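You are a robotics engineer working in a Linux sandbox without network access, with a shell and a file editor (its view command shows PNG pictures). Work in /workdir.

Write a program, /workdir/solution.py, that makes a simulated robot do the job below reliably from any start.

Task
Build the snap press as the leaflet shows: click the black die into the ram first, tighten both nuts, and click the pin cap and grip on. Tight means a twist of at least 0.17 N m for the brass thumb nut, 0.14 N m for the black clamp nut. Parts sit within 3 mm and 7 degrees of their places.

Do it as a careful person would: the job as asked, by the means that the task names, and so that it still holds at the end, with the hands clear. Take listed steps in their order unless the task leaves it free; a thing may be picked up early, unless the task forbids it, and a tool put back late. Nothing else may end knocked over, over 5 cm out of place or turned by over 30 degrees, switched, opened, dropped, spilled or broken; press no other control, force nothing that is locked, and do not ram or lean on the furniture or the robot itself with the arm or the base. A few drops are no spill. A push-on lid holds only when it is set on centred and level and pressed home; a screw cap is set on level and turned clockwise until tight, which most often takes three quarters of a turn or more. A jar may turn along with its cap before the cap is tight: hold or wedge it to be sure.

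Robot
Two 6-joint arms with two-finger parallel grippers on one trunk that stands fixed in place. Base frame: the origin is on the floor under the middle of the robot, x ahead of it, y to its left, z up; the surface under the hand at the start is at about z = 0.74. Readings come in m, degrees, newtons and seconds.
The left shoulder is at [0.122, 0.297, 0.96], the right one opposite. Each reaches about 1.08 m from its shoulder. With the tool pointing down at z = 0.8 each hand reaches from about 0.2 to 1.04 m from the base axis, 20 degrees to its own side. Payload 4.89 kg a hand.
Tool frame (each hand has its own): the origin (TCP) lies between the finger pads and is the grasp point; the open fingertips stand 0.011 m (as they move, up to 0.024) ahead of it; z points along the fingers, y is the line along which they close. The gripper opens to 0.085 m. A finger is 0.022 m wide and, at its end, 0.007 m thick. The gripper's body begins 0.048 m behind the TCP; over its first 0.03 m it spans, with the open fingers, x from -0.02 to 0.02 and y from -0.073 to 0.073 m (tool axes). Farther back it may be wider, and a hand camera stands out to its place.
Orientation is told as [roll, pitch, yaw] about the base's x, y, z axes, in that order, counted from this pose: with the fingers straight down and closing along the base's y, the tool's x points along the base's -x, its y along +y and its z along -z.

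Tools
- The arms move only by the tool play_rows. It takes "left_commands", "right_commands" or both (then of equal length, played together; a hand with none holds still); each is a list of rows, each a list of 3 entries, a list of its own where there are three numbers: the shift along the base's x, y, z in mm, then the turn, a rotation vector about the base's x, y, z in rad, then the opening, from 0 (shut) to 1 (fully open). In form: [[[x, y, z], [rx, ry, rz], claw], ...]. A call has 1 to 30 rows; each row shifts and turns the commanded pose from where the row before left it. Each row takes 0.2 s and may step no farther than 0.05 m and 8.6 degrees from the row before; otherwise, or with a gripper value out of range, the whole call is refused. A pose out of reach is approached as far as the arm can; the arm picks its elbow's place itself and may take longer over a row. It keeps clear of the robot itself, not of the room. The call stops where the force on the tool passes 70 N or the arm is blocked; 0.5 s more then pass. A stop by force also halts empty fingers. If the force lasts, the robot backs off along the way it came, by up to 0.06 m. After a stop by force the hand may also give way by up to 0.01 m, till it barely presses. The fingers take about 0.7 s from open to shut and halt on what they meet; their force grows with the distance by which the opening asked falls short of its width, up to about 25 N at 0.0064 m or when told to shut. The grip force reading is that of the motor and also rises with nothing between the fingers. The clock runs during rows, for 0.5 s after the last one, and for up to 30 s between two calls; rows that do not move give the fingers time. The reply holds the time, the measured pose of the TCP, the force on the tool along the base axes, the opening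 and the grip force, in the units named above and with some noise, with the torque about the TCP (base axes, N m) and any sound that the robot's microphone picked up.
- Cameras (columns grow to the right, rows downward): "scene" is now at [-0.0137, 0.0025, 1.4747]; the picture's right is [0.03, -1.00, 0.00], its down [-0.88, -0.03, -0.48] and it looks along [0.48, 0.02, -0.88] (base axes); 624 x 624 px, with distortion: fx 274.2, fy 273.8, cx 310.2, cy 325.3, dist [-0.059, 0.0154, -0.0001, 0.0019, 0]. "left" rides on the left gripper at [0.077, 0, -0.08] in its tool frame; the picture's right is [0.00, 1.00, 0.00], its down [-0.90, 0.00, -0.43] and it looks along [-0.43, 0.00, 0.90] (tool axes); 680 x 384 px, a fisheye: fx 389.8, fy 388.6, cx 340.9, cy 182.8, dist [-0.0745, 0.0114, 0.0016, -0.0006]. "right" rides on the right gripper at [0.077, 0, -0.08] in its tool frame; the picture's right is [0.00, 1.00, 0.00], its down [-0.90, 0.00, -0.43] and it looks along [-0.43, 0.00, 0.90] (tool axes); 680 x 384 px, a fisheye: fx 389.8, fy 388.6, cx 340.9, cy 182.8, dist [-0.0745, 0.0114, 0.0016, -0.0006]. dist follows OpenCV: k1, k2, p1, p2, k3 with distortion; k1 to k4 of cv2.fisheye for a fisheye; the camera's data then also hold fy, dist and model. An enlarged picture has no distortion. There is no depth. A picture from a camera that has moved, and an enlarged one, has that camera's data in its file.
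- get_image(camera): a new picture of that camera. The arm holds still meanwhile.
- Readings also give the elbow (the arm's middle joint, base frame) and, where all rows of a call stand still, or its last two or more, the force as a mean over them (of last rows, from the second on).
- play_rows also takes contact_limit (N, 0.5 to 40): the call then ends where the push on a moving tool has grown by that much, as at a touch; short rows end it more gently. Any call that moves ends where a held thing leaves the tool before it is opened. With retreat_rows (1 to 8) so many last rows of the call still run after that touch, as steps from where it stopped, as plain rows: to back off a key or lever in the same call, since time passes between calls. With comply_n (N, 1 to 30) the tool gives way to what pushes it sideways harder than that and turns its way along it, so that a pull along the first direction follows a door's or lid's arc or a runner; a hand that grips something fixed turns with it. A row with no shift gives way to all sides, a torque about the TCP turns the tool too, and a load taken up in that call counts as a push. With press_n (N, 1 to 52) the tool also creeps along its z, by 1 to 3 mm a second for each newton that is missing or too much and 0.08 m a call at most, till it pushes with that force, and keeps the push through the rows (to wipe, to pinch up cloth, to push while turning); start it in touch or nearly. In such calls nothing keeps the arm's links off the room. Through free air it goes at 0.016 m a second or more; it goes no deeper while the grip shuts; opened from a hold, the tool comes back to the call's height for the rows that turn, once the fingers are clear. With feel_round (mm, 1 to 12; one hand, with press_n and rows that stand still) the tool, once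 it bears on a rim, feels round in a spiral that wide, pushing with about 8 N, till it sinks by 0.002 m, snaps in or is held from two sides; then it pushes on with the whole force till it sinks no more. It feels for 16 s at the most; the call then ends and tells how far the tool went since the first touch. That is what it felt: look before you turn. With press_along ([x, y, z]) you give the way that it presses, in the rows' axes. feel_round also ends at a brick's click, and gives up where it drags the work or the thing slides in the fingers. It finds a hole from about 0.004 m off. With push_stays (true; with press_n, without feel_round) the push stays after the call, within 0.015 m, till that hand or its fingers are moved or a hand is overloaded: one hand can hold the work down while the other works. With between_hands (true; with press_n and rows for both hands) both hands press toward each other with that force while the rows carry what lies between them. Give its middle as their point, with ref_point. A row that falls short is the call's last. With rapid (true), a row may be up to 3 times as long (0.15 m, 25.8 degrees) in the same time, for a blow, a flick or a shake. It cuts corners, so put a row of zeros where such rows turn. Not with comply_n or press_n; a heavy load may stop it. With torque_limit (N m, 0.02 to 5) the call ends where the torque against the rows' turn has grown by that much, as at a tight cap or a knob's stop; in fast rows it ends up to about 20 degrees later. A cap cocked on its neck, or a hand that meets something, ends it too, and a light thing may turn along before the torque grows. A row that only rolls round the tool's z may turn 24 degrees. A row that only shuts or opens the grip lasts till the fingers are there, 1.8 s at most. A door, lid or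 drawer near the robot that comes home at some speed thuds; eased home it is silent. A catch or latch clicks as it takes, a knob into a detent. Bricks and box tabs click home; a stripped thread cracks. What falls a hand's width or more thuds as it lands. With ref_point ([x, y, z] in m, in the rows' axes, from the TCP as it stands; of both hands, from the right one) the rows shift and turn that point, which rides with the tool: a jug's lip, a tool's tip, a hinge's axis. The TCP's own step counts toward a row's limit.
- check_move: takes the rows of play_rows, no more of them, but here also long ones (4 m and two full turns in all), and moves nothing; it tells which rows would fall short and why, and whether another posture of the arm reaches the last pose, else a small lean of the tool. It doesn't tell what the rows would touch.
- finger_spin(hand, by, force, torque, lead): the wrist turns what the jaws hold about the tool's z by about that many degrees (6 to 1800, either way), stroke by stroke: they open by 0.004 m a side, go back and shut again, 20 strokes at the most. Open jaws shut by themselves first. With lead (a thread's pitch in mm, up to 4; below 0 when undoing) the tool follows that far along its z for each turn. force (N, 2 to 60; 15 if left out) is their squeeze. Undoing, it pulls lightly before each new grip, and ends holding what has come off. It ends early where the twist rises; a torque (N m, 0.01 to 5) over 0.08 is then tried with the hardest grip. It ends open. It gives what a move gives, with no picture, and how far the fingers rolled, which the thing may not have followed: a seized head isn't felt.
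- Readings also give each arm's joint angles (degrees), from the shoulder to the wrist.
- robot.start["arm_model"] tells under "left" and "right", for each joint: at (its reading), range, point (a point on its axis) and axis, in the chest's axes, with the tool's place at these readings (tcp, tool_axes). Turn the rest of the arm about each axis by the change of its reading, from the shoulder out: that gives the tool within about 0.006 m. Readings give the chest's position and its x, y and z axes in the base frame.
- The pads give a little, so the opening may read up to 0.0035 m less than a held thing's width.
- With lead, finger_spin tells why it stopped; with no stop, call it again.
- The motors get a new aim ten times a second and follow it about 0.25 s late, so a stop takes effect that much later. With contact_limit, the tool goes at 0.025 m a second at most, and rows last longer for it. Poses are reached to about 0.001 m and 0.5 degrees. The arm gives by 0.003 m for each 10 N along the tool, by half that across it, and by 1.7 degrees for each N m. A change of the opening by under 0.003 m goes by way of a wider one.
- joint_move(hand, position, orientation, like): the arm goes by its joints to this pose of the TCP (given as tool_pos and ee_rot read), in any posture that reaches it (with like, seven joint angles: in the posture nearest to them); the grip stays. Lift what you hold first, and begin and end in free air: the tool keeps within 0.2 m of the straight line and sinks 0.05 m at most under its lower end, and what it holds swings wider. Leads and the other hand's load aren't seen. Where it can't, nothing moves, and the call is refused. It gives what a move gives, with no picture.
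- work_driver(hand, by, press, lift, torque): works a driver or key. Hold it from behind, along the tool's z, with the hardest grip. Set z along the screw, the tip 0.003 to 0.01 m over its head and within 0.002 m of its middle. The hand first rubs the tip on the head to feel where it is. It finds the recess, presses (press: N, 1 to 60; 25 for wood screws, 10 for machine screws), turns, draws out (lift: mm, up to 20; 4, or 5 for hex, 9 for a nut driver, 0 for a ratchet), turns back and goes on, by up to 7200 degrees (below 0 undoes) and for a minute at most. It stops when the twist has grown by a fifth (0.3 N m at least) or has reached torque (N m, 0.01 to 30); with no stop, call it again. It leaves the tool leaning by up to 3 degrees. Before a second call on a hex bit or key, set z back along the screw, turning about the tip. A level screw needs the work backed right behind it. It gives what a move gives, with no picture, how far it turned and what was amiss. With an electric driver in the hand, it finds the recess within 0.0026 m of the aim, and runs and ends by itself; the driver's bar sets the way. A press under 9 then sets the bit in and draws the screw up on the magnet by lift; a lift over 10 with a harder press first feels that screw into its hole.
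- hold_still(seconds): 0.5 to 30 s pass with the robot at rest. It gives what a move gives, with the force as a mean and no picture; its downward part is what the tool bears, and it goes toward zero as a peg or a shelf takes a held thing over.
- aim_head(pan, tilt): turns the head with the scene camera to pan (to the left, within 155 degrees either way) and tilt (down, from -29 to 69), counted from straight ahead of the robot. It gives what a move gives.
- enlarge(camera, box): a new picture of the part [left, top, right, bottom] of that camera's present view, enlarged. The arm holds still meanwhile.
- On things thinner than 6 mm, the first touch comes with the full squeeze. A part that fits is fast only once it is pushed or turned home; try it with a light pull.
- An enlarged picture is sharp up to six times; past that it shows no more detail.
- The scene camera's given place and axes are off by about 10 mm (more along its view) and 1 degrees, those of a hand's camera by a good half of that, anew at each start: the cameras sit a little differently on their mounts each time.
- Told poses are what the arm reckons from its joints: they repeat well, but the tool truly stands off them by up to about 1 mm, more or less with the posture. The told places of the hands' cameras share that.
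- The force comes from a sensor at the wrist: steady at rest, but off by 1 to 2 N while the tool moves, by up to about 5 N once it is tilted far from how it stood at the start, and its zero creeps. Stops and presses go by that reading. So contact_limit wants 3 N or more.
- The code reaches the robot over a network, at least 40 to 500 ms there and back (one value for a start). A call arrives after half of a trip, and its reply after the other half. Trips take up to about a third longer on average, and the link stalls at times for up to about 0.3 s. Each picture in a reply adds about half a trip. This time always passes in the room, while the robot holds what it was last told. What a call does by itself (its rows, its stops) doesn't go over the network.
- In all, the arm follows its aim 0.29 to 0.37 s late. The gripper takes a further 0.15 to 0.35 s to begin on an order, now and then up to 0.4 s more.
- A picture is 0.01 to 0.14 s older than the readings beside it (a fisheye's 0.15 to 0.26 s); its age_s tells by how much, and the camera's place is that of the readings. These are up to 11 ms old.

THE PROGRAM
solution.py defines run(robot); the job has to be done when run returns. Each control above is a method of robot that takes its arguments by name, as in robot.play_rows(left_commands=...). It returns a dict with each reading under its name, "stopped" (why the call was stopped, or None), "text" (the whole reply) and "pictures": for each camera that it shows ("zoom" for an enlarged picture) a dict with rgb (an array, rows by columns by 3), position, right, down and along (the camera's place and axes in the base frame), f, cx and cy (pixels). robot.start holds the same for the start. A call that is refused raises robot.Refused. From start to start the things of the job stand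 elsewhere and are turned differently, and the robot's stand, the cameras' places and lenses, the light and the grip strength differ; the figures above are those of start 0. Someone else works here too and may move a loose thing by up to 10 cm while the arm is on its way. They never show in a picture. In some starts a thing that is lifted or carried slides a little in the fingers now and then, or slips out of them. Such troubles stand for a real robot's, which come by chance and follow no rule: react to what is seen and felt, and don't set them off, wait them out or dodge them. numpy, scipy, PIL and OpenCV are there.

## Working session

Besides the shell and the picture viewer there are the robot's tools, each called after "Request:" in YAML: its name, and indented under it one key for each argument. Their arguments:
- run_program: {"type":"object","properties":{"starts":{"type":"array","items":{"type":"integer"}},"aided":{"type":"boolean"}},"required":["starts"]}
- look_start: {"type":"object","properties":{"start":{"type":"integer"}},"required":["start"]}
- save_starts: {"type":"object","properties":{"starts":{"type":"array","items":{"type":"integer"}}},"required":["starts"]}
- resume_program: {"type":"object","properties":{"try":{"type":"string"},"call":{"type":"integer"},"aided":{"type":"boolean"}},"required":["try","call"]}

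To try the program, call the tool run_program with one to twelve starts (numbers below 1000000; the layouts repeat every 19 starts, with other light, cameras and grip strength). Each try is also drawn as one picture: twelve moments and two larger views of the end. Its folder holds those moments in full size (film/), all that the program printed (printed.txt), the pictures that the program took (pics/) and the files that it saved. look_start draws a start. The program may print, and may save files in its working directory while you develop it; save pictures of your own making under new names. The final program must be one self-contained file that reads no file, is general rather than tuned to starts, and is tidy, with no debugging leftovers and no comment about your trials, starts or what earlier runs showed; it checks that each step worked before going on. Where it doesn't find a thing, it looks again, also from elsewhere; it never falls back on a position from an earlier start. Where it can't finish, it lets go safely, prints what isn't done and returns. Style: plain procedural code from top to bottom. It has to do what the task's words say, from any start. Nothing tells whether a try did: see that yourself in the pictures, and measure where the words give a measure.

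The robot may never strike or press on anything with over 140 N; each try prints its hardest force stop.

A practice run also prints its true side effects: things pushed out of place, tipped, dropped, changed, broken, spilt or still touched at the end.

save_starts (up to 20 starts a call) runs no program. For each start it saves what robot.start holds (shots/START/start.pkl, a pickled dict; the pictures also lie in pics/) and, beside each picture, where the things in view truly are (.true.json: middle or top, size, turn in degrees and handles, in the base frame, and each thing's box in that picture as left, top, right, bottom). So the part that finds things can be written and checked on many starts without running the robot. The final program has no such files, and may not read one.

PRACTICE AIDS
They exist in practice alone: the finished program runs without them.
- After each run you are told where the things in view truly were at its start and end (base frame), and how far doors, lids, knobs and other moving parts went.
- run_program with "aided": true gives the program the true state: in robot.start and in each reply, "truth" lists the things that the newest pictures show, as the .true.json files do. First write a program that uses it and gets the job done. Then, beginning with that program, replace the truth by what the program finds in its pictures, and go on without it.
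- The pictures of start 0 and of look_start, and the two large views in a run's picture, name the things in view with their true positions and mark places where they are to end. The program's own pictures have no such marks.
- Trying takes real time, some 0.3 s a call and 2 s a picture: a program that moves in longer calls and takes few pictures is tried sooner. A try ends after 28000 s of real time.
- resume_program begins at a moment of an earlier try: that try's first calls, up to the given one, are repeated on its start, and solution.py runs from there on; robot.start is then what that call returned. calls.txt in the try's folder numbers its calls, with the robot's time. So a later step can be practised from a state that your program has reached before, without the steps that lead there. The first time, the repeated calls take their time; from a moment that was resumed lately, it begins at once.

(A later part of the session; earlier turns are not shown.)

```bash
cd /workdir && cat src/80_build*
```

```text
# ---------------------------------------------------------------- putting parts in place

def tool_for(hand, seat):
    """The tool's pose with the held part in the seat."""
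    name, H = S["held"][hand]
    return aligned(name, seat, S["aim"][hand] @ H) @ inv(H)


def region(name):
    """Which of the edge points of what the part sits on lie near its seat."""
    centre, half = SEATS[name][4]
    return (np.abs(PARTS[SEATS[name][0]]["shape"]["point"] - centre) < half).all(1)


def vantage(hand, name, hover):
    """The tool pose near hover from which the hand's camera sees most of the part's seat."""
    on, cloud, load = SEATS[name][0], obstacles(hand=OTHER[hand]), S["held"][hand]
    shape = only(PARTS[on]["shape"], region(name))
    side = unit(np.cross(Z, hover[:3, 1]))
    best = -np.inf, hover
    steps = [(a, b, c) for a in (0, 35, -35, 70, -70) for b in (0, 45, -45) for c in (0, 35)]
    for by in (a * side + b * hover[:3, 1] + c * Z for a, b, c in steps):
        T = shifted(hover, by)
        if not by.any() or (posture(hand, T)[0] > 2 and clearance(hand, T, S["width"][hand], cloud, load) > 8):
            view = dict(lens_at(hand, T), tool=T)
            seen = len(outline(shape, pose_of(on), view, screens_for(view, on), 400))
            best = max(best, (np.log(seen + 3) - np.linalg.norm(by) / 110 - 0.3 * by.any(), T), key=lambda b: b[0])
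    return best[1]


def sight(hand, name):
    """The pose of what the part sits on, as the hand's camera sees it near the seat."""
    on = SEATS[name][0]
    T, shape = pose_of(on), PARTS[on]["shape"]
    view = close_view(hand, apply(T, shape["point"][region(name)]), 14)
    spread = dict(frame=[1, 1, 0.3, 0.1, 0.1, 0.15], head=[1, 1, 0.15, 0.1, 0.1, 0.8], lever=[1, 1, 1, 0.3, 2, 2])[on]
    screens, reaches = screens_for(view, on), (3, 2.5, 2, 1.4, 1, 0.7, 0.5, 0.4)
    yaws = (0, 1.5, -1.5, 3, -3, 4.5, -4.5) if on == "lever" else (0,)  # The lever has side play between the cheeks.
    fits = [fit([view], on, T @ pose(axes=turn(Z, yaw)), spread, reaches, screens) for yaw in yaws]
    seen, T = max(((support(view, shape, U, screens), U) for U in fits), key=lambda found: found[0].mean())
    if len(seen) > 60 and seen.mean() < 0.3:
        raise RuntimeError(f"the {on} is not seen where the {name} is to go")
    return T


def relax(hand, idle):
    """Backs off till the tool hardly presses on anything; idle is the force that it reads in free air."""
    for _ in range(3):
        load, z = force_on(hand) - idle, tool(hand)[:3, 2]
        if np.linalg.norm(load) < 2.5:
            break
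        shift_by(hand, 0.15 * load + 0.2 * (load @ z) * z, 4, rest=2)
    S["aim"][hand] = tool(hand)


def push_home(hand, W, way, push):
    """Moves the tool along way to W, yielding to the side, till it meets push newtons; returns the mm still to go."""
    short = lambda: (W - tool(hand))[:3, 3] @ way
    for _ in range(4):
        if not shift_by(hand, (short() + 0.3 * push) * way, push / 6, rest=2, contact_limit=push)["stopped"]:
            break
        for _ in range(12):
            load = force_on(hand) - S["idle"][hand]
            if -load @ way > push:
                return short()
            aside = load - (load @ way) * way
            shift_by(hand, 0.8 * way + 0.1 * aside * (np.linalg.norm(aside) > 2), rest=2)
    return short()


def slide_in(hand, seat, way, depth, push=10, slack=4.5):
    """Slides the held part along way into its seat, trying all round where it sticks; True if within slack mm of it."""
    W, latched = tool_for(hand, seat), S["clicked"]
    settle(hand, shifted(W, -(depth + 8) * way), way)
    S["idle"][hand] = force_on(hand)
    for yaw in range(0, 420, 60):
        short = push_home(hand, W, way, push)
        relax(hand, S["idle"][hand])
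        if short < slack or S["clicked"] > latched or not holding(hand):
            return holding(hand)
        shift_by(hand, -2.5 * way)
        play(hand, [shifted(W, 2.2 * swing(Z, way) @ level(yaw) - (short + 3.5) * way)], stride=0.8, contact_limit=4)
    return False


def click_in(hand, seat, way, depth):
    """Pushes the held part home, harder by steps, while a busy other hand pushes back; True if it is heard to click."""
    S["clicked"] = False
    if slide_in(hand, seat, way, depth):
        for _ in range(12):
            if S["clicked"] or (S["idle"][hand] - force_on(hand)) @ way > 18:
                break
            shift_by(hand, 0.8 * way)
            if S["busy"]:
                shift_by(S["busy"], -0.8 * way)
        for pushing in filter(None, [hand, S["busy"]]):
            relax(pushing, S["idle"][pushing])
    return S["clicked"]


def probe_in(hand, seat, way, depth):
    """Slides the lever between the cheeks, a little above the ram, and tries to either side where it meets one."""
    for aside in (0, 0.6, -0.6, 1.2, -1.2, 0.3, -0.3, 1.8, -1.8, 2.4, -2.4):
        W = shifted(tool_for(hand, seat), aside * np.cross(Z, way))
        settle(hand, shifted(W, -(depth + 3) * way), way)
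        if not shift_by(hand, 9 * way, 1.2, rest=0, contact_limit=4)["stopped"]:
            if not shift_by(hand, (depth - 6) * way, 2, contact_limit=8)["stopped"]:
                return True
        shift_by(hand, -((tool(hand) - W)[:3, 3] @ way + depth + 3) * way, 4)
    return False


def seat_stations(name, hands=HANDS, suits=None, beside=()):
    """The part's seat as a goal for the planner; beside are points to be kept clear as well."""
    seat, way, depth = seat_of(name)
    seats = [seat, seat @ EITHER_WAY_UP[name]] if name in EITHER_WAY_UP else [seat]
    return [station(name, T, np.vstack([obstacles(name), *beside]), hands, (depth + 15) * way, suits) for T in seats]


def install(name, enter=slide_in, goals=None, start=None):
    """Takes a part to its seat and gets it in with enter; returns the hand, which still holds it.

    start(hand, seat) may choose the tool's pose at the seat once the part is in the hand.
    """
    hand, on = None, SEATS[name][0]
    for tries in range(6):
        if not (hand and S["held"][hand]):
            hand, W = bring(name, goals or (lambda: seat_stations(name)))
        seat, way, depth = seat_of(name)
        H = S["held"][hand][1] @ upending(name, W @ S["held"][hand][1], seat)
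        S["held"][hand] = name, H
        W = start(hand, seat) if start else aligned(name, seat, W @ H) @ inv(H)
        hover = shifted(W, -(depth + 15) * way)
        look = vantage(hand, name, hover)
        if not carry(hand, look):
            lay_aside(hand)
            continue
        if on == "ram" and look_at_loose(hand, on) > 5:
            if not ram_stands(on):
                raise RuntimeError("the ram no longer stands ready for the die")
            continue
        base = pose_of(on) if on == "ram" else sight(hand, name)
        if on != "frame":
            S["at"][on] = base
        seat, way, depth = seat_of(name, base)
        W = tool_for(hand, seat)
        if not ((np.allclose(look, hover) or carry(hand, shifted(W, -(depth + 15) * way))) and can_finish(hand, W)):
            lay_aside(hand)
        elif enter(hand, seat, way, depth) and holding(hand):
            return hand
        else:
            draw_out(hand)
            if tries % 2:
                lay_aside(hand)
    raise RuntimeError(f"the {name} does not go into its place")


def withdraw(hand):
    """Lets go of a part in its place and draws the hand back."""
    S["busy"] = None if S["busy"] == hand else S["busy"]
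    ungrip(hand)
    play(hand, [backed(S["aim"][hand], 12), backed(S["aim"][hand], 45)], stride=15)


def confirm(hand, name):
    """Looks at a part that was let go of, and fails unless it sits in its place."""
    view = close_view(hand, box_of(name, S["at"][name], 10))
    screens, seat = screens_for(view, name), seat_of(name)[0]
    T = fit([view], name, S["at"][name], [1, 1, 1, 1.2, 1.2, 1.2], (3, 2, 1.4, 1, 0.7, 0.5), screens)
    if support(view, PARTS[name]["shape"], T, screens, 0.5).mean() < 0.35:
        seek([name])
    else:
        S["at"][name] = T
    off, ray = middle(name, S["at"][name]) - middle(name, seat), unit(middle(name, seat) - view["T"][:3, 3])
    off -= 0.6 * (off @ ray) * ray  # One camera tells distance less surely than direction.
    if np.linalg.norm(off) > 3.5 or angle(S["at"][name][:3, 2], seat[:3, 2]) > 7:
        raise RuntimeError(f"the {name} does not sit in its place")


# ---------------------------------------------------------------- nuts

def axial(W, G):
    """Only grasps from above the top of a round part, along its axis, will do."""
    return np.where((G[:, 2, 2] < -0.999) & (np.hypot(G[:, 0, 3], G[:, 1, 3]) < 1), 0, np.inf)


def free_sweep(hand, W, width):
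    """The tool's pose at the start of the longest clockwise stroke that it has room for at W, and its degrees."""
    cloud = obstacles("thumb nut", "clamp nut")
    first = heading(S["press"][:3, 0]) - heading(W[:3, 1])
    poses = [turned(W, turn(Z, first - a), W[:3, 3]) for a in range(0, 360, 3)]
    free = [spare > 4 and min(clearance(hand, shifted(T, h * Z), width + 6, cloud) for h in (0, 8)) > 1.2
            for T, spare in zip(poses, posture(hand, np.array(poses))[0])]
    runs = np.array([(free * 2 + [False]).index(False, i) - i for i in range(len(free))])
    best = np.argmax(runs + 3 * np.array([T[:3, 0] @ W[:3, 0] for T in poses]))
    return poses[best], 3 * (min(runs[best], 61) - 1)


def run_down(hand, sweep, step):
    """Turns the nut by as many strokes as one call holds; returns their number, or 0 if the twist rose."""
    z, wide = S["aim"][hand][:3, 2], S["width"][hand] + 6
    stroke = []
    for by, most, claw in ((0, 1, 0), (sweep, step, 0), (0, 1, 0), (0, 1, wide), (-sweep, 22, wide)):
        n = int(abs(by) // most + 1)
        stroke += [[[0, 0, 0], (z * np.radians(by) / n).tolist(), claw / 85]] * n
    count, S["claw"][hand] = max(30 // len(stroke), 1), wide
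    if order("play_rows", **{hand + "_commands": stroke * count}, torque_limit=0.09)["stopped"]:
        S["aim"][hand] = tool(hand)
        set_claw(hand, wide)
        return 0
    return count


def start_on_stud(hand, seat, way, depth):
    """Feels for the top of the stud with the nut's face, and then for the place at which the nut sinks below it."""
    W, cloud = tool_for(hand, seat), obstacles()
    room = lambda T: clearance(hand, shifted(T, -depth * way), S["width"][hand], cloud)
    W = max((shifted(W, by * W[:3, 1]) for by in (5, -5)), key=room)
    settle(hand, shifted(W, -(depth + 8) * way), way)
    S["idle"][hand] = force_on(hand)
    top = push_home(hand, W, way, 5)
    shift_by(hand, -5 * way)
    return abs(top - depth) < 5 and slide_in(hand, seat, way, top, 5, top - 1.7)


def on_stud(name):
    """Whether a nut sits upright on its stud, however far down."""
    if name not in S["at"]:
        return False
    T, (seat, _, depth) = S["at"][name], seat_of(name)
    return apart(name, T, seat) < depth + 3 and np.linalg.norm((T - seat)[:2, 3]) < 3.5 and angle(T[:3, 2], Z) < 8


def screw_on(name, pitch):
    """Sets a nut on its stud, or takes hold of it there, and turns it down till the twist rises."""
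    seat, (G, widths, poor) = seat_of(name)[0], grasps(name)
    if on_stud(name):
        hand, g = "right", np.argmin(poor + axial(None, G))
        if not seize(hand, name, g, free_sweep(hand, pose(S["at"][name][:3, 3]) @ G[g], widths[g])[0]):
            raise RuntimeError(f"the {name} cannot be gripped on its stud")
    else:
        hand = install(name, start_on_stud, lambda: seat_stations(name, suits=axial),
                       lambda hand, seat: free_sweep(hand, tool_for(hand, seat), S["width"][hand])[0])
    top, sweep = tool(hand), min(free_sweep(hand, tool_for(hand, seat), S["width"][hand])[1], 108)
    length, turns, rises = (top @ S["held"][hand][1] - seat)[2, 3], 0, 0
    while rises < 2 and turns < length / pitch + 4:
        strokes = run_down(hand, sweep, 22 if (turns + 1.3) * pitch < length and not rises else 7)
        turns, rises = turns + max(strokes, 0.3) * sweep / 360, 0 if strokes else rises + 1
        play(hand, [shifted(top, -min(turns * pitch, length) * Z)], rest=0)
    withdraw(hand)
    confirm(hand, name)


def pinch_round(name, aim):
    """Turns a nut by one stroke between the shut fingertips of both hands, up to the twist aim; returns the twist.

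    Two arms can bear on the smooth rim harder than one pair of jaws, and so give it more twist.
    """
    radius, centre = PARTS[name]["holds"][0][0] / 2, np.r_[S["at"][name][:2, 3], seat_of(name)[0][2, 3] + 11.5]
    ways, start = {hand: SIDE[hand] * S["press"][:3, :2] for hand in HANDS}, {}
    for hand in sorted(HANDS, key=lambda hand: np.linalg.norm(tool(hand)[:3, 3] - centre)):
        R, S["claw"][hand] = S["press"][:3, :3] @ turn(X, -42 * SIDE[hand]) @ DOWN, 0
        start[hand] = pose(centre + ways[hand] @ [-1, radius + 4] - R @ [0, -7 * SIDE[hand], tip(0)], R)
        go(hand, shifted(start[hand], 40 * Z))
    for hand in HANDS:
        if play(hand, [shifted(start[hand], 12 * Z), start[hand]], stride=7, rest=3, contact_limit=7)["stopped"]:
            raise RuntimeError(f"the {hand} hand does not get down beside the {name}")
        S["idle"][hand] = force_on(hand)
        shift_by(hand, ways[hand] @ [0, -8], 1, contact_limit=4)
    twist, load = 0, dict.fromkeys(HANDS, (0, 0))
    for step in range(21):
        ease = {hand: np.clip(0.17 * (load[hand][1] - 30), -2, 1) for hand in HANDS}
        move_both({hand: ways[hand] @ [0.75 * (step > 3), ease[hand]] for hand in HANDS})
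        load = {hand: (force_on(hand) - S["idle"][hand]) @ ways[hand] for hand in HANDS}
        twist = max(twist, -(load["left"][0] + load["right"][0]) * radius / 1000)
        if twist > aim or (step > 2 and min(load["left"][1], load["right"][1]) < 10):
            break
    move_both({hand: ways[hand] @ [-1.5, 9] for hand in HANDS})
    move_both(dict.fromkeys(HANDS, 40 * Z))
    return twist


def tighten(name, tight):
    """Turns a nut that is down till it takes a good two times the twist that counts as tight."""
    for _ in range(4):
        twist = pinch_round(name, 2.1 * tight)
        if twist > 1.7 * tight:
            print(f"The {name} takes a twist of {twist:.2f} N m.")
            return
    raise RuntimeError(f"the {name} takes a twist of only {twist:.2f} N m")


# ---------------------------------------------------------------- the steps of the leaflet

def leaning(towards, degrees):
    """A cost for tool poses that do not lean by about so many degrees towards a direction in the press's axes."""
    aim = S["press"][:3, :3] @ (np.sin(np.radians(degrees)) * towards - np.cos(np.radians(degrees)) * Z)
    return lambda W, G: (angle(W[:, :3, 2], aim) / 20) ** 2


def ram_stands(name):
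    """Whether the ram stands firmly on its flange, where a hand can get at its top."""
    T, (seat, way, depth) = S["at"][name], seat_of("black die", S["at"][name])
    if angle(T[:3, 2], Z) >= 2.5 or np.ptp(floor(apply(T, ring(4, 0)), 0)) >= 1:
        return False
    top = station("black die", seat, obstacles(name, "black die"), HANDS, (depth + 15) * way, axial)
    return np.isfinite(top["best"]).any()


def click_die():
    """Stands the ram on its flange and clicks the die into it; a die that has come unlatched is put in anew."""
    name = "ram with die" if "ram with die" in S["at"] else "ram"
    for _ in range(3):
        if not S["clicked"]:
            locate([name] if name != "ram" else [name, "black die"])
            if not ram_stands(name):
                set_down(*bring(name, lambda: stopovers(name, obstacles(name), HANDS, [-Z])))
    if not S["clicked"]:
        if name != "ram":
            S["at"]["ram"] = S["at"].pop(name)
            S["at"]["black die"] = seat_of("black die")[0]
        hand = install("black die", click_in)
        withdraw(hand)
        confirm(hand, "black die")
    if "ram" in S["at"]:
        S["at"].pop("black die", None)
        S["at"]["ram with die"] = S["at"].pop("ram")


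def put_on(name, push=10):
    """Puts a part in its place with at most push newtons, lets go and looks at it."""
    hand = install(name, lambda *place: slide_in(*place, push))
    withdraw(hand)
    confirm(hand, name)


def put_head_on():
    put_on("head", 12)
    S["at"]["head"] = S["press"] @ CLAMPED


def put_ram_in():
    """Lowers the ram, with the die still latched in it, through the spring and the head."""
    click_die()
    hand = install("ram with die", lambda *place: slide_in(*place, 5))
    if not S["clicked"]:
        draw_out(hand)
        raise RuntimeError("the black die came unlatched on its way in")
    withdraw(hand)
    confirm(hand, "ram with die")


def line_up_eye():
    """Lines the hole of the lever in the left hand up with those in the cheeks, as the right hand's camera sees it."""
    if not take_viewpoint("right", apply(S["at"]["head"], [-10, 0, 78]), 260, (80, 100, 60, 120), (55, 42, 68)):
        raise RuntimeError("the right hand finds no place from which to see the lever")
    reaches, cheeks = (3, 2, 1.4, 1, 0.7, 0.5, 0.4), corners([-17, -17, 20], [60, 17, 95])
    for _ in range(4):
        lever, head = tool("left") @ S["held"]["left"][1], S["at"]["head"]
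        view = close_view("right", np.vstack([box_of("lever", lever, 5), apply(head, cheeks)]))
        head = fit([view], "head", head, [1, 0.7, 1, 0.2, 0.5, 0.3], reaches, screens_for(view, "head"))
        S["at"]["head"] = head
        lever = shifted(lever, -apply(inv(head), lever[:3, 3])[1] * head[:3, 1])
        lever = fit([view], "lever", lever, [1.5, 0.2, 1.5, 0.2, 1.5, 0.2], reaches, screens_for(view, "lever"))
        if support(view, PARTS["lever"]["shape"], lever, screens_for(view, "lever"), 0.6).mean() < 0.3:
            raise RuntimeError("the lever is not seen between the cheeks")
        S["held"]["left"] = "lever", inv(tool("left")) @ lever
        seat, across_it = shifted(seat_of("lever")[0], -3.6 * Z), head[:3, 1]
        miss, pitch = (seat - lever)[:3, 3], rotvec(seat[:3, :3] @ lever[:3, :3].T) @ across_it
        miss -= (miss @ across_it) * across_it
        if np.linalg.norm(miss) < 0.7:
            return
        goal = turned(S["aim"]["left"], turn(across_it, np.degrees(pitch)), lever[:3, 3])
        play("left", [goal, shifted(goal, miss)], stride=1, twist=1, rest=2)
    if np.linalg.norm(miss) > 1.5:
        raise RuntimeError("the lever's hole does not come in line with the cheeks")


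def pin_stations():
    """The pin's seat for the right hand."""
    return seat_stations("pin", ["right"], leaning(Y, 40))


def cap_stations(pin_tool):
    """The cap's seat for the left hand, with room to spare beside the right one, which is at pin_tool."""
    beside = arm_cloud("right", shifted(pin_tool, 5 * S["press"][:3, 1]), 45)
    return seat_stations("cap", ["left"], leaning(-Y, 40), [beside])


def hinge_lever():
    """The left hand holds the lever while the right one pushes the pin through, and stays to back it for the cap."""
    W = bring("pin", pin_stations, pick=False)[1]
    bring("cap", lambda: cap_stations(W), pick=False)
    room = [arm_cloud("right", shifted(W, -back * S["press"][:3, 1]), 45) for back in (0, 50)]
    S["busy"] = install("lever", probe_in, lambda: seat_stations("lever", ["left"], leaning(X, 20), room))
    line_up_eye()
    install("pin", lambda *place: slide_in(*place, 7), pin_stations)
    withdraw("left")
    S["at"]["lever"], S["busy"] = S["at"]["head"] @ HINGED, "right"


def back_pin():
    """Takes hold of the pin's head again and pushes the pin home."""
    leg = plan("pin", pin_stations(), ["right"])
    if leg:
        bring("cap", lambda: cap_stations(leg[2]), pick=False)
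    if not (leg and seize("right", "pin", *leg[1:3])):
        raise RuntimeError("the pin cannot be gripped in its place")
    seat, way, _ = seat_of("pin")
    S["busy"], S["idle"]["right"] = "right", force_on("right")
    push_home("right", tool_for("right", seat), way, 7)
    relax("right", S["idle"]["right"])


def click_cap():
    """Clicks the cap on with the left hand while the right one backs the pin."""
    if not S["held"]["right"]:
        back_pin()
    install("cap", click_in, lambda: cap_stations(tool("right")))
    for hand in HANDS:
        withdraw(hand)
    confirm("left", "cap")
    confirm("right", "pin")


def click_grip():
    """Clicks the grip on to the end of the lever."""
    hand = install("grip", click_in)
    withdraw(hand)
    confirm(hand, "grip")
```

```bash
cd /workdir && cat src/90_run* src/30_vision*
```

```text
# ---------------------------------------------------------------- the job

def free_hands():
    """Lets go of a part that stays in its place by itself, lays any other aside, and parks both hands."""
    for hand in ("right", "left") if S["busy"] == "left" else HANDS:
        if S["held"][hand] and not holding(hand):
            look_in_hand(hand)
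        if S["held"][hand] and engaged(S["held"][hand][0], tool(hand) @ S["held"][hand][1]):
            if S["held"][hand][0] in ("thumb nut", "clamp nut") or S["busy"] == hand == "right":
                withdraw(hand)
            else:
                draw_out(hand)
        S["busy"] = None if S["busy"] == hand else S["busy"]
        lay_aside(hand)
    S["busy"] = None
    for hand in HANDS:
        park(hand)


STEPS = [
    ("find the kit", survey),
    ("click the black die into the ram", click_die),
    ("put the brass die in the anvil", lambda: put_on("brass die")),
    ("lay the edge guide over the studs", lambda: put_on("edge guide")),
    ("screw the thumb nut on", lambda: screw_on("thumb nut", 1.0)),
    ("tighten the thumb nut", lambda: tighten("thumb nut", 0.17)),
    ("put the head on the column", put_head_on),
    ("screw the clamp nut on", lambda: screw_on("clamp nut", 1.25)),
    ("tighten the clamp nut", lambda: tighten("clamp nut", 0.14)),
    ("stand the spring on the head", lambda: put_on("spring", 4)),
    ("put the ram through the spring", put_ram_in),
    ("pin the lever to the head", hinge_lever),
    ("click the cap on the pin", click_cap),
    ("click the grip on the lever", click_grip),
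]


def attempt(action):
    """Runs the action; False, with the trouble printed, if it could not be finished."""
    try:
        action()
        return True
    except (RuntimeError, LookupError, TypeError, ValueError, S["robot"].Refused) as trouble:
        print(f"Trouble: {trouble}.")
        return False


def perform(step):
    """Does a step, and starts it afresh if it goes wrong; True once it has worked."""
    S["barred"] = []
    for _ in range(5):
        if attempt(step):
            return True
        if not any(attempt(free_hands) for _ in range(3)):
            break
    return False


def run(robot):
    """Builds the press, step by step; a step that cannot be done ends the job with the hands empty and clear."""
    begin(robot)
    for done, (_, step) in enumerate(STEPS):
        if not perform(step):
            print("Not done: " + "; ".join(words for words, _ in STEPS[done:]) + ".")
            return
    attempt(free_hands)
    print("The snap press is built.")
# ---------------------------------------------------------------- cameras and edges

def project(view, points):
    """The pixels at which the points show in the view; far outside the picture for points behind the camera."""
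    q = (np.asarray(points, float) - view["T"][:3, 3]) @ view["T"][:3, :3]
    depth = np.maximum(q[..., 2], 1e-3)
    x, y = q[..., 0] / depth, q[..., 1] / depth
    k = view["dist"]
    if view["model"] == "fisheye":
        r = np.hypot(x, y) + 1e-12
        t = np.arctan(r)
        s = t * (1 + k[0] * t ** 2 + k[1] * t ** 4 + k[2] * t ** 6 + k[3] * t ** 8) / r
        x, y = x * s, y * s
    elif view["model"] == "radial":
        r2 = np.minimum(x * x + y * y, 4)
        s = 1 + k[0] * r2 + k[1] * r2 ** 2 + k[4] * r2 ** 3
        x, y = x * s + 2 * k[2] * x * y + k[3] * (r2 + 2 * x * x), y * s + k[2] * (r2 + 2 * y * y) + 2 * k[3] * x * y
    uv = np.stack([view["f"] * x + view["cx"], view["fy"] * y + view["cy"]], -1)
    return np.where(q[..., 2:] > 1, uv, -1e4).clip(-1e4, 1e4)


def spot_at(view, uv, height):
    """The point at that height that shows at the pixel uv of an enlarged picture."""
    ray = view["T"][:3, :3] @ [(uv[0] - view["cx"]) / view["f"], (uv[1] - view["cy"]) / view["fy"], 1]
    return view["T"][:3, 3] + ray * (height - view["T"][2, 3]) / min(ray[2], -0.05)


def pixels_per_mm(view, point):
    ray = unit(point - view["T"][:3, 3])
    side = unit(np.cross(ray, view["T"][:3, 1]))
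    steps = project(view, point + np.array([side, np.cross(ray, side)])) - project(view, point)
    return np.sqrt(abs(np.linalg.det(steps)))


def inside(view, uv, margin=0):
    h, w = view["rgb"].shape[:2]
    u, v = uv[..., 0], uv[..., 1]
    return (u >= margin) & (u <= w - 1 - margin) & (v >= margin) & (v <= h - 1 - margin)


def sample(image, uv):
    uv = uv.astype(np.float32)
    return cv2.remap(image, uv[..., 0], uv[..., 1], cv2.INTER_LINEAR, borderMode=cv2.BORDER_REPLICATE)


def hidden(points, eye, tri):
    """Which of the points lie behind any of the triangles, seen from the eye."""
    a, b, c = tri[:, 0] - eye, tri[:, 1] - eye, tri[:, 2] - eye
    normal = np.cross(b - a, c - a)
    reach = (normal * a).sum(1)
    front = reach < 0
    a, b, c, normal, reach = a[front], b[front], c[front], normal[front], reach[front]
    far = np.linalg.norm(points - eye, axis=1)
    ray = (points - eye) / far[:, None]
    hit = (ray @ np.cross(a, b).T < 0) & (ray @ np.cross(b, c).T < 0) & (ray @ np.cross(c, a).T < 0)
    return (hit & ((ray @ normal.T) * (far[:, None] - 0.7) < reach)).any(1)


def outline(shape, T, view, screens=None, most=260, rough=False):
    """Indices of the shape's edge points that show in the view; screens are triangles of things in the way."""
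    eye = apply(inv(T), view["T"][:3, 3])
    ray = unit(eye - shape["point"])
    f1, f2 = (ray * shape["n1"]).sum(1), (ray * shape["n2"]).sum(1)
    index = np.flatnonzero(((f1 > 0) != (f2 > 0)) | (shape["sharp"] & (f1 > 0.02)))
    index = index[np.abs((ray[index] * shape["tangent"][index]).sum(1)) < 0.97]
    index = index[inside(view, project(view, apply(T, shape["point"][index])), 4)]
    if len(index) > most:
        index = index[np.linspace(0, len(index) - 1, most).astype(int)]
    if not rough:
        index = index[~hidden(shape["point"][index], eye, shape["tri"])]
    if screens is not None and len(screens):
        index = index[~hidden(apply(T, shape["point"][index]), view["T"][:3, 3], screens)]
    return index


def across(shape, T, view, index):
    """Where edge points fall in the view, the direction across the edge there, and the pixels to a mm."""
    points = apply(T, shape["point"][index])
    uv = project(view, points)
    along = project(view, points + 0.1 * shape["tangent"][index] @ T[:3, :3].T) - uv
    return uv, unit(along)[:, ::-1] * [-1, 1], np.percentile(np.linalg.norm(along, axis=1), 75) * 10


def silhouette(view, shape, T):
    """A mask of the pixels that the shape covers."""
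    mask = np.zeros(view["rgb"].shape[:2], np.uint8)
    for triangle in project(view, apply(T, shape["tri"])):
        if triangle.min() > -9e3:
            cv2.fillConvexPoly(mask, np.rint(triangle * 8).astype(np.int32), 1, shift=3)
    return mask


def softened(view, halvings):
    """The view's picture, evened in contrast, blurred and halved so many times."""
    levels = view["soft"]
    if not levels:
        levels.append(cv2.GaussianBlur(np.sqrt(view["rgb"].astype(np.float32) + 8), (0, 0), 0.9))
    while len(levels) <= halvings:
        levels.append(cv2.pyrDown(levels[-1]))
    return levels[halvings]


def edginess(view, uv, normal, offsets, blur, line=False):
    """How strong an edge (or a bright line) of the right direction is, at the offsets across each point."""
    halvings = int(np.clip(np.log2(max(blur, 1) * 1.33), 0, 3))
    at = (uv[:, None] + offsets[None, :, None] * normal[:, None]) / 2 ** halvings
    tangent = normal[:, ::-1] * [-1, 1]
    read = lambda i, j: sample(softened(view, halvings), at + (i * normal + j * tangent)[:, None])
    if line:
        left, middle, right = ((read(i, -1.5) + read(i, 0) + read(i, 1.5)).sum(2) for i in (-2.2, 0, 2.2))
        return 0.3 * np.maximum(2 * middle - left - right - 0.6 * abs(left - right), 0)
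    a, b, c, d = (read(i, j) for i in (0.8, -0.8) for j in (0.8, -0.8))
    return 0.8 * np.maximum(np.linalg.norm(a + b - c - d, axis=2) - np.linalg.norm(a - b + c - d, axis=2), 0)


def match(view, uv, normal, reach, scale, line):
    """For each point the best edge within about reach mm across it: its offset in pixels and a weight."""
    reach = max(reach * scale, 1.1)
    step = 0.6 if line else max(0.5, reach / 10)
    offsets = np.arange(-int(1.5 * reach / step + 2), int(1.5 * reach / step + 2) + 1) * step
    e = edginess(view, uv, normal, offsets, scale / 2.5 if line else reach / 6, line)
    mid = e[:, 1:-1]
    worth = ((mid > e[:, :-2]) & (mid >= e[:, 2:])) * mid ** 2 / (mid ** 2 + EDGE ** 2)
    best = (worth * np.sqrt(np.sqrt(mid)) * np.exp(-0.8 * (offsets[1:-1] / reach) ** 2)).argmax(1)
    rows = np.arange(len(uv))
    low, top, high = e[rows, best], e[rows, best + 1], e[rows, best + 2]
    fine = np.clip(0.5 * (low - high) / np.minimum(low - 2 * top + high, -1e-6), -0.5, 0.5)
    return offsets[best + 1] + fine * step, worth[rows, best]


def adjust(staged, spread, reaches, x=None, most=260):
    """The numbers x, likely within their spreads, that lay the edges of staged(x) on those in the pictures.

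    staged(x) is a list of (view, shape, pose, screens). The edges are sought within each reach in turn.
    """
    spread = np.array(spread, float)
    x = np.zeros(len(spread)) if x is None else x
    for reach in reaches:
        probes = [staged(x + 1e-3 * e) for e in np.diag(spread)]
        slopes, gaps, weights = [np.zeros((0, len(x)))], [[]], [[]]
        for k, (view, shape, T, screens) in enumerate(staged(x)):
            index = outline(shape, T, view, screens, most)
            if len(index) > 3:
                uv, normal, scale = across(shape, T, view, index)
                gap, weight = match(view, uv, normal, reach, scale, "line" in shape)
                moved = np.array([project(p[k][0], apply(p[k][2], shape["point"][index])) for p in probes])
                slopes.append(((moved - uv) * normal).sum(2).T * 1e3 / scale)
                gaps.append(gap / scale)
                weights.append(weight)
        J, gap, weight = np.vstack(slopes), np.concatenate(gaps), np.concatenate(weights) / max(0.5, reach / 2) ** 2
        step = np.zeros(len(x))
        for width in (1, 0.7, 0.5, 0.4, 0.4):
            w = weight / (1 + ((gap - J @ step) / (width * reach)) ** 2) ** 2
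            step = np.linalg.solve(J.T @ (J * w[:, None]) + np.eye(len(x)), J.T @ (w * gap) - x / spread)
        x = x + step * spread
    return x


def support(view, shape, T, screens=None, within=0.3):
    """For each edge point in sight, from 0 to 1, how surely the picture shows an edge there."""
    index = outline(shape, T, view, screens, 400)
    if len(index) < 4:
        return np.zeros(1)
    uv, normal, scale = across(shape, T, view, index)
    gap, weight = match(view, uv, normal, 2 * within, scale, "line" in shape)
    return weight * np.exp(-0.5 * (gap / max(within * scale, 0.7)) ** 2)


def plan_view(views, low, high, scale):
    """One picture, straight down from the camera that took the views, of a rectangle in the press's axes."""
    P, eye = S["press"], apply(inv(S["press"]), views[0]["T"][:3, 3])
    y, x = np.meshgrid(np.arange(high[1], low[1], -1 / scale), np.arange(high[0], low[0], -1 / scale))
    ground = apply(P, np.stack([x, y, 0 * x], -1))
    rgb, best = np.zeros(x.shape + (3,), np.uint8), np.full(x.shape, -1.0)
    for view in views:
        uv = project(view, ground)
        from_rim = np.minimum(uv, np.array(view["rgb"].shape[1::-1]) - uv).min(2)
        worth = np.where(inside(view, uv, 1), from_rim * view["f"] ** 2, -2)
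        rgb[worth > best] = sample(view["rgb"], uv)[worth > best]
        best = np.maximum(best, worth)
    return dict(camera=views[0]["camera"], rgb=rgb, soft=[], model=None, dist=None,
                T=P @ pose(eye, np.array([-Y, -X, -Z]).T),
                f=scale * eye[2], fy=scale * eye[2], cx=scale * (high[1] - eye[1]), cy=scale * (high[0] - eye[0]))


def cropped(view, uv, half, zoom):
    """The square of the view within half pixels of uv, scaled by zoom."""
    size, corner = int(2 * half * zoom) + 1, np.asarray(uv) - half
    rgb = cv2.getRectSubPix(view["rgb"], (2 * int(half) + 9,) * 2, (float(uv[0]), float(uv[1])))
    rgb = cv2.GaussianBlur(rgb, (0, 0), 0.4 / zoom) if zoom < 0.8 else rgb
    start = (int(half) + 4 - half) * zoom
    rgb = cv2.warpAffine(rgb, np.array([[zoom, 0, -start], [0, zoom, -start]]), (size, size))
    return dict(view, rgb=rgb, soft=[], f=view["f"] * zoom, fy=view["fy"] * zoom,
                cx=(view["cx"] - corner[0]) * zoom, cy=(view["cy"] - corner[1]) * zoom)


def hue(view, colour):
    """From 0 to 1 for each pixel, how much it has the colour of that name; the green of the board sets the white."""
    gain = (MAT / S["mat"][view["camera"]]).astype(np.float32)
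    rgb = cv2.GaussianBlur(view["rgb"].astype(np.float32), (0, 0), 0.8) * gain
    r, g, b = np.moveaxis(np.log(rgb + 6), 2, 0)
    red, blue, light = r - g, b - g, g - np.log(MAT[1] + 6)
    ramp = lambda v, low, high: ((v - low) / (high - low)).clip(0, 1)
    neutral = ramp(blue, -0.19, -0.11) * ramp(blue, 0.16, 0.09) * ramp(red, -0.16, -0.09) * ramp(red, 0.2, 0.12)
    if colour == "ground":
        return ramp(blue, -0.55, -0.45) * ramp(blue, -0.08, -0.15) * ramp(abs(red), 0.4, 0.32) * ramp(light, -1.1, -0.8)
    if colour == "steel":
        return neutral * ramp(light, -1.1, -0.8)
    if colour == "black":
        dark = ramp(light, -0.9, -1.2) * ramp(abs(blue), 0.5, 0.35) * ramp(blue, 0.25, 0.1) * ramp(red, 0.5, 0.3)
        return np.maximum(neutral * ramp(light, -0.2, -0.45), dark)
    if colour == "blue":
        return ramp(blue, 0.05, 0.16) * ramp(red, -0.05, -0.2)
    if colour == "red":
        return ramp(red, 0.5, 0.8)
    return ramp(blue, -0.47, -0.65) * ramp(red, 0.8, 0.6)


def scan(view, shape, colour, points, poses, middle, size, window):
    """Slides the shape by up to window mm in the picture; returns (score, pose, slide) for each pose, best first."""
    scale = pixels_per_mm(view, middle)
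    zoom = min(26 / size / scale, 1.5)
    small = cropped(view, project(view, middle), (1.6 * size + window) * scale + 4, zoom)
    picture = np.sqrt(small["rgb"].astype(np.float32) + 8)
    du, dv = (cv2.Sobel(picture, -1, *d) / 4 for d in ((1, 0), (0, 1)))
    e = np.array([np.linalg.norm(du * np.cos(a) + dv * np.sin(a), axis=2) for a in np.arange(8) * np.pi / 8])
    e = np.maximum(e - np.roll(e, 4, 0), 0) ** 2
    maps = [cv2.GaussianBlur(cv2.dilate(m / (m + 0.5), np.ones((3, 3))), (0, 0), 0.7) for m in e] + [hue(small, colour)]
    maps, side = np.array(maps, np.float32).ravel(), len(picture)
    steps = np.arange(-int(window * scale * zoom / 2), int(window * scale * zoom / 2) + 1) * 2
    slides = np.stack(np.meshgrid(steps, steps), -1).reshape(-1, 2)
    found = []
    for T in poses:
        index = outline(shape, T, small, most=90, rough=True)
        if len(index) > 5:
            uv, normal, _ = across(shape, T, small, index)
            way = np.rint(np.arctan2(normal[:, 1], normal[:, 0]) * 8 / np.pi).astype(int) % 8
            edge = np.rint(uv).astype(int) @ [1, side] + way * side ** 2
            body = np.unique(np.rint(project(small, apply(T, points)) / 5).astype(int) @ [5, 5 * side]) + 8 * side ** 2
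            edge, body = (maps.take(at[:, None] + slides @ [1, side], mode="clip") for at in (edge, body))
            score = edge.mean(0) + (0.15 if colour == "steel" else 0.5) * (body - 0.5).sum(0) / np.sqrt(50 * len(body))
            found.append((score.max(), T, slides[score.argmax()] / zoom))
    return sorted(found, key=lambda f: -f[0])
```

```bash
cd /workdir && cat src/25_parts* && cat /tmp/sp2.py && cat dev/all.py dev/why.py dev/show.py
```

```text
def surface(shape, spacing):
    """Points all over a shape, about so far apart."""
    points = [shape["point"]]
    for a, b, c in shape["tri"]:
        n = int(max(np.linalg.norm(b - a), np.linalg.norm(c - a), np.linalg.norm(c - b)) / spacing) + 1
        u, v = np.tril_indices(n + 1)
        points.append(a + np.outer(u - v, b - a) / n + np.outer(v, c - a) / n)
    points = np.vstack(points)
    return points[np.unique(np.floor(points / spacing), axis=0, return_index=True)[1]]


# ---------------------------------------------------------------- the kit

def patch(x0, x1, z0, z1, y=0.0):
    """Points of the plane halfway between the two pads over which they can bear."""
    x, z = np.meshgrid(np.linspace(x0, x1, int((x1 - x0) / 2) + 1), np.linspace(z0, z1, int(z1 - z0) + 1))
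    return np.stack([x.ravel(), np.full(x.size, y), z.ravel()], 1)


def rests(hull, centre, spins):
    """The directions, in a part's own axes, that can point down while it lies still on a flat table."""
    if spins:
        radius = np.hypot(hull[:, 0], hull[:, 1])
        hull, centre = np.c_[np.r_[radius, -radius], np.tile(hull[:, 2], 2)].round(1), centre[::2]
    faces, found = ConvexHull(hull).equations, []
    normal, gap = faces[:, :-1], -faces[:, :-1] @ centre - faces[:, -1]
    for i in np.argsort(gap):
        down = np.array([abs(normal[i, 0]), 0, normal[i, 1]]) if spins else normal[i]
        if gap[i] <= gap[normal @ normal[i] > np.cos(np.radians(8))].min() and all(angle(down, d) > 12 for d in found):
            leaning = unit(normal[i] + 0.07 * unit(np.random.default_rng(0).normal(size=(60, len(centre)))))
            if ((hull - centre) @ leaning.T).max(0).min() > gap[i]:
                found.append(down)
    return found


def part(shape, colour, grams, centre, holds, spins=False):
    """A part of the kit. holds: (width, patch, the patch's axes) for each place to grip; spins: round about its z."""
    cloud, centre, hull = surface(shape, 3.0), np.array(centre, float), shape["tri"].reshape(-1, 3)
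    hull = hull[ConvexHull(hull).vertices]
    return dict(shape=shape, colour=colour, grams=grams, centre=centre, holds=holds, spins=spins, cloud=cloud,
                rests=rests(hull, centre, spins), skin=np.vstack([hull, cloud[::3]]),
                low=cloud.min(0), high=cloud.max(0), size=np.linalg.norm(cloud - centre, axis=1).max())


def turned_part(profile, colour, grams, centre, holds, *marks):
    """A round part, held across its axis as holds say (width, from, to) or, if short and stiff, from end to end."""
    holds, length = [(width, patch(0, 0, z0, z1), np.eye(3)) for width, z0, z1 in holds], max(z for _, z in profile)
    holds += [(length, patch(-2, 2, -2, 2, length / 2), turn(X, 90))] * (length <= 60 and colour != "steel")
    return part(join(lathe(profile), *marks), colour, grams, [0, 0, centre], holds, spins=True)


def ruling(xs, ys):
    """The white lines on the board, without their crossings."""
    steps = np.array([-15, -5, 5, 15])
    rows = [[x, y + d, 0] for x in xs for y in np.arange(-375, 376, 50) for d in steps]
    columns = [[x + d, y, 0] for y in ys for x in np.arange(-130, 71, 50) for d in steps]
    n = len(rows) + len(columns)
    return dict(tri=np.zeros((0, 3, 3)), point=np.array(rows + columns, float),
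                tangent=np.array([Y] * len(rows) + [X] * len(columns)),
                n1=np.tile(Z, (n, 1)), n2=np.tile(Z, (n, 1)), sharp=np.ones(n, bool), line=True)


def cradle(x, y, gap, bed, top):
    return join(box(x - gap - 4.2, x + gap + 4.2, y - 5, y + 5, 0, bed),
                box(x + gap, x + gap + 4.2, y - 5, y + 5, bed, top),
                box(x - gap - 4.2, x - gap, y - 5, y + 5, bed, top))


# The press's own axes: from the middle of the frame's foot, x towards the column, y to the left, z up.
UPRIGHT = pose(axes=turn(X, 90))
CHEEK = [[38 + 13 * np.cos(a), 81 + 13 * np.sin(a)] for a in np.linspace(0, np.pi, 13)] + [[25, 35], [51, 35]]
RAM = [(0, 0), (12.1, 0), (13, 0.9), (13, 10), (8, 10), (8, 70.6), (7, 72)]
COLUMN = (11, 11, 74), (11, 11, 75), (11, 11, 105), (9, 9, 109), (0, 0, 109)
SOCKET = (11.5, 11.5, 0), (20, 20, 0), (20, 20, 35), (11.5, 11.5, 35), (11.5, 11.5, 0)
FRAME = join(soft_box(-85, 85, -60, 60, 0, 15, 3), soft_box(30, 70, -20, 20, 15, 75, 3),
             lathe([(17, 15), (18, 15), (16, 30), (6.4, 30), (5.4, 29), (5.4, 16), (0, 16)], pose([-50, 0, 0])),
             lathe([(2.95, 14), (2.95, 26), (2, 28), (0, 28)], pose([-7, 42, 0]), 16),
             lathe([(2.95, 14), (2.95, 30), (2, 32), (0, 32)], pose([-7, -42, 0]), 16),
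             loft([square(*s) for s in COLUMN], pose([50, 0, 0])),
             lathe([(4, 108), (4, 120), (3, 121), (0, 121)], pose([50, 0, 0]), 16))
BAR = prism([[-11, -3.8], [-6.8, -8], [124, -8], [124, 8], [-6.8, 8], [-11, 3.8]], -6, 6, UPRIGHT)
# The ends tell which way round the lever lies, so its long edges are thinned out.
BAR = only(BAR, (abs(BAR["point"][:, 0] - 60) > 56) | (BAR["point"][:, 0] % 4.8 < 1.6))
BOARD = box(-170, 110, -430, 430, -9, 0)
FITTINGS = join(box(-125, -95, 134, 230, 0, 14), mouth(4.6, [-110, 214.6, 14], Z), mouth(5.8, [-110, 149.4, 14], Z),
                cradle(-30, -185, 4.6, 14, 19), cradle(-30, -222, 10.6, 8, 19),
                cradle(70, -135, 6.7, 14, 21), cradle(70, -215, 6.7, 14, 21))
GRID = ruling([-155.1, -105.1, -55.1, -5.1, 45.0, 95.5],
              [-401.3, -350.6, -300.1, -250.1, -200.9, -150.5, -100.2, -49.9, -0.7,
               49.5, 99.7, 150.1, 198.9, 249.4, 299.8, 350.4, 399.7])
PARTS = {
    "frame": part(FRAME, "blue", 3000, [0, 0, 15], []),
    "black die": turned_part([(0, 0), (2.8, 0), (3.7, 1), (3.7, 9), (7.5, 9), (7.5, 23.5), (6, 25), (0, 25)],
                             "black", 25, 15.5, [(15, 9, 23.5)]),
    "ram": turned_part(RAM + [(5, 72), (4, 71), (4, 62), (0, 62)], "steel", 135, 29, [(26, 1, 10), (16, 10, 70)]),
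    "ram with die": turned_part(RAM + [(7.5, 72), (7.5, 86.5), (6, 88), (0, 88)],
                                "steel", 160, 37, [(26, 1, 10), (16, 10, 70)]),
    "brass die": turned_part([(0, 0), (4.1, 0), (5.1, 1), (5.1, 12), (11, 12), (11, 23), (10, 24), (0, 24)],
                             "brass", 45, 15.9, [(22, 12, 23)], mouth(7.5, [0, 0, 24], Z), mouth(5.5, [0, 0, 24], Z)),
    "edge guide": part(join(box(-19, 19, -55, 55, 0, 4.7), box(-23.6, -19, -22, 22, 0, 28),
                            *[mouth(3.6, [0, y, z], up) for y in (-42, 42) for z, up in ((4.7, Z), (0, -Z))]),
                       "steel", 190, [-4.8, 0, 5], [(44, patch(-23.3, -19.3, 6, 28), np.eye(3))]),
    "thumb nut": turned_part([(3.35, 0), (7.5, 0), (7.5, 6), (11.85, 6), (11.85, 16), (10.85, 17), (3.35, 17),
                              (3.35, 0)], "brass", 45, 10.1, [(24, 6, 16)]),
    "head": part(join(lathe([(8.4, 0), (17, 0), (17, 35), (9.4, 35), (8.4, 34), (8.4, 0)]),
                      soft_box(9, 83, -13.6, 13.6, 0, 35, 2), loft([square(*s) for s in SOCKET], pose([100, 0, 0])),
                      prism(CHEEK, 6.6, 13.6, UPRIGHT), prism(CHEEK, -13.6, -6.6, UPRIGHT),
                      *[mouth(5.3, [38, side * y, 81], side * way)
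                        for side in (-1, 1) for y, way in ((13.6, Y), (6.6, -Y))]),
                 "blue", 450, [51, 0, 23], [(27.2, patch(26, 50, 50, 90), np.eye(3))]),
    "clamp nut": turned_part([(4.4, 0), (12, 0), (12, 5), (15.8, 5), (15.8, 16), (14.8, 17), (4.4, 17), (4.4, 0)],
                             "black", 20, 9.5, [(32, 5, 16)]),
    "spring": turned_part([(9.5, 0.6), (11.7, 0.6), (11.7, 26.8), (9.5, 26.8), (9.5, 0.6)],
                          "steel", 15, 13.7, [(23.4, 1, 26)]),
    "lever": part(join(BAR, lathe([(5, 123), (5, 153), (4, 155), (0, 155)], pose(axes=swing(Z, X)), 20),
                       mouth(5.2, [0, 6, 0], Y), mouth(5.2, [0, -6, 0], -Y)),
                  "steel", 220, [65, 0, 0],
                  [(12, patch(30, 122, -8, 8), np.eye(3)), (16, patch(30, 122, -6, 6), turn(X, 90))]),
    "pin": turned_part([(0, 0), (2.3, 0), (4, 3), (4, 38), (10, 38), (10, 53), (9, 54), (0, 54)],
                       "steel", 55, 38.6, [(20, 38, 53), (8, 3, 38)]),
    "cap": turned_part([(0, 11), (4.2, 11), (4.2, 1), (5.2, 0), (10, 0), (10, 15), (8, 17), (0, 17)],
                       "brass", 6, 8.8, [(20, 0, 15)]),
    "grip": turned_part([(0, 30), (5.2, 30), (5.2, 1), (6.2, 0), (12, 0), (12, 58), (10, 60), (0, 60)],
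                        "red", 30, 31, [(24, 0, 58)]),
}
CRADLED = {"lever": pose([70, -110, 22], turn(Z, -90)), "pin": pose([-30, -176, 18], swing(Z, -Y))}
CLAMPED = pose([-49.3, 0, 73.3], turn(Y, -1))  # The head hangs a little on its column.
HINGED = pose([38, 0, 81], turn(Z, 180) @ turn(Y, 1.4))
EITHER_WAY_UP = {"spring": pose([0, 0, 27.4], turn(X, 180)), "lever": pose(axes=turn(X, 180))}
CHEEKS = [38, 0, 72], 26
# For each part: what it sits on and, in that thing's axes, its pose there, the way in, how many mm before its seat it
# enters, and the middle and half the size of the region to look at.
SEATS = {
    "black die": ("ram", pose([0, 0, 63]), -Z, 9, ([0, 0, 42], 36)),
    "brass die": ("frame", pose([-50, 0, 18]), -Z, 12, ([-50, 0, 25], 22)),
    "edge guide": ("frame", pose([-7, 0, 15]), -Z, 17, ([-25, 0, 15], 62)),
    "thumb nut": ("frame", pose([-7, -42, 21]), -Z, 11, ([-7, -42, 20], 24)),
    "head": ("frame", pose([-50, 0, 75]), -Z, 46, ([50, 0, 85], 40)),
    "clamp nut": ("frame", pose([50, 0, 110]), -Z, 11, ([50, 0, 115], 14)),
    "spring": ("head", pose([0, 0, 34.5]), -Z, 1, ([6, 0, 35], 26)),
    "ram with die": ("head", pose([0, 0, 72.7], turn(X, 180)), -Z, 78, ([12, 0, 40], 34)),
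    "lever": ("head", pose([38, 0, 85], turn(Z, 180)), X, 24, CHEEKS),
    "pin": ("head", pose([38, 24.2, 81], swing(Z, -Y)), Y, 38, CHEEKS),
    "cap": ("head", pose([38, 14.2, 81], swing(Z, Y)), -Y, 11, CHEEKS),
    "grip": ("lever", pose([125, 0, 0], swing(Z, X)), -X, 30, ([125, 0, 0], 32)),
}
LEAFLET = prism([[0, 0], [193, 0], [97, 265]], -210, 210, UPRIGHT)
STAND = box(100, 148, -450, 450, TABLE, 815)  # The front edge of the robot's own stand.


exec(open('/workdir/dev/why.py').read())
def coils():
    a=np.radians(np.arange(0,360,12)); out=np.tile(np.stack([np.cos(a),np.sin(a),0*a],1),(12,1))
    z=np.repeat(np.tile(np.linspace(3,24.4,6),2),len(a)); side=np.repeat([1,-1],6*len(a))[:,None]
    return dict(tri=PARTS['spring']['shape']['tri'],point=out*(10.6+1.1*side)+z[:,None]*Z,tangent=np.cross(Z,out),n1=out*side,n2=out*side,sharp=np.ones(len(out),bool))
COILS=coils()
def grain(view,T,screens=None):
    index=outline(COILS,T,view,screens,400)
    if len(index)<10: return 0.0
    uv,normal,scale=across(COILS,T,view,index)
    halvings=int(np.clip(np.log2(scale/3),0,3)); pic=softened(view,halvings)
    at=(uv[:,None]+np.linspace(-1,1,5)[:,None]*scale*normal[:,None])/2**halvings
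    over,along=(((sample(pic,at+way[:,None])-sample(pic,at-way[:,None]))**2).sum((1,2)) for way in (normal,normal[:,::-1]*[-1,1]))
    return np.mean((over-along)/(over+along+1))
if __name__=='__main__':
  rows=[]
  for d,i,T,t in pickle.load(open('/tmp/springs.pkl','rb')):
    load(d+'/step0.state'); v=loadv(f'{d}/v{i}'); sc=None
    if v['camera']=='scene': continue
    if t.startswith('held'):
        h=v['camera']; S['reading'][h+'_opening']=0.0235; sc=finger_mesh(h,v['tool'])
    c=middle('spring',T); ray=unit(c-v['T'][:3,3]); ax=np.cross(T[:3,2],ray)
    alt=[grain(v,turned(T,turn(ax,a),c),sc) for a in (90,45,-45)]
    rows.append((t,round(grain(v,T,sc),2),np.round(alt,2),d[-12:],i,round(angle(T[:3,2],ray))))
  for k in('loose','held','confirm'):
    r=sorted([x for x in rows if x[0].startswith(k)],key=lambda x:x[1]); print(k,np.percentile([x[1] for x in r],[0,5,25,50,100]),'alt90',np.percentile([x[2][0] for x in r],[0,50,75,95,100]),'alt45',np.percentile([max(x[2][1:]) for x in r],[0,50,75,95,100]))
    for x in r[:6]: print('   ',*x)
import glob as _g
for _f in sorted(_g.glob('/workdir/src/*.py'))+['/workdir/dev/devkit.py']: exec(compile(open(_f).read(),_f,'exec'))
exec(open('/workdir/dev/all.py').read())
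def load(p):
    S.clear(); S.update(pickle.load(open(p,'rb'))); S.setdefault('barred',[]); S['stand']=surface(STAND,20)
def local(T): return apply(inv(S['press']),T[:3,3])
def loose_options(name,n=6):
    cloud=obstacles(name); st=station(name,S['at'][name],cloud); G,widths,poor=grasps(name)
    idx=np.argwhere(np.isfinite(st['cost'])); print(name,'at',local(S['at'][name]),'axis',S['at'][name][:3,2],'finite',len(idx),'leaflet',[local(T) for T in S['leaflets']])
    out=[]
    for h,g,s in idx[np.random.default_rng(0).permutation(len(idx))[:1500]]:
        W=st['spins'][s]@G[g]; out.append((min(clearance(HANDS[h],T,widths[g]+14,cloud) for T in (W,backed(W,14),backed(W,35))),clearance(HANDS[h],W,widths[g]+5,cloud),HANDS[h],W[:3,2].round(2),W[:3,1].round(2),round(float(st['cost'][h,g,s]+poor[g]),1)))
    for o in sorted(out,key=lambda o:-o[0])[:n]: print('  %.1f %.1f'%o[:2],*o[2:])
def deep(name,goals,own=False,hands=HANDS):
    t=time.time(); keep={}
    import builtins
    global stopovers,station,look_into
    _so,_li=stopovers,look_into; n=[0]
    def so(*a): keep['stops']=_so(*a); return keep['stops']
    def li(name,place,h,g): n[0]+=1; keep.setdefault('first',place); return _li(name,place,h,g)
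    stopovers,look_into=so,li
    try: plan(name,goals,hands,own); print('plan',S['last plan'])
    except RuntimeError as e: print(e)
    stopovers,look_into=_so,_li
    print('looks',n[0],'%.1fs'%(time.time()-t),'goal finite',[np.isfinite(g['best']).sum(1) for g in goals])
    if 'first' in keep:
        st=keep['first']; print('start finite',np.isfinite(st['best']).sum(1),'sure',len(st['sure']))
        for p in keep.get('stops',[])[::max(1,len(keep.get('stops',[]))//14)]: print('  stop',local(p['spins'][0]).round(),p['spins'][0][:3,2].round(1),np.isfinite(p['best']).sum(1),'with start',np.isfinite(p['best']+st['best']).sum(1),'with goal',np.isfinite(p['best']+goals[0]['best']).sum(1))
exec(open('dev/all.py').read())
import sys
d=sys.argv[1]; ids=[int(a) for a in sys.argv[2:]]; M=pickle.load(open(d+'/marks.pkl','rb')); ims=[]
if ids: M=[m for i in ids for m in ([m for m in M if m[0]==i] or [(i,None,None,'')])]
M=M[-18:]; size=520 if len(M)<=3 else 390 if len(M)<=8 else 260
for i,n,T,t in M:
    v=loadv(f'{d}/v{i}'); ims.append(label(draw(v,[(FRAME if n=='frame' else PARTS[n]['shape'],T)] if n else [],size,None),f'v{i} {n} {t}'))
tile(ims,min(len(ims),1560//size))
```

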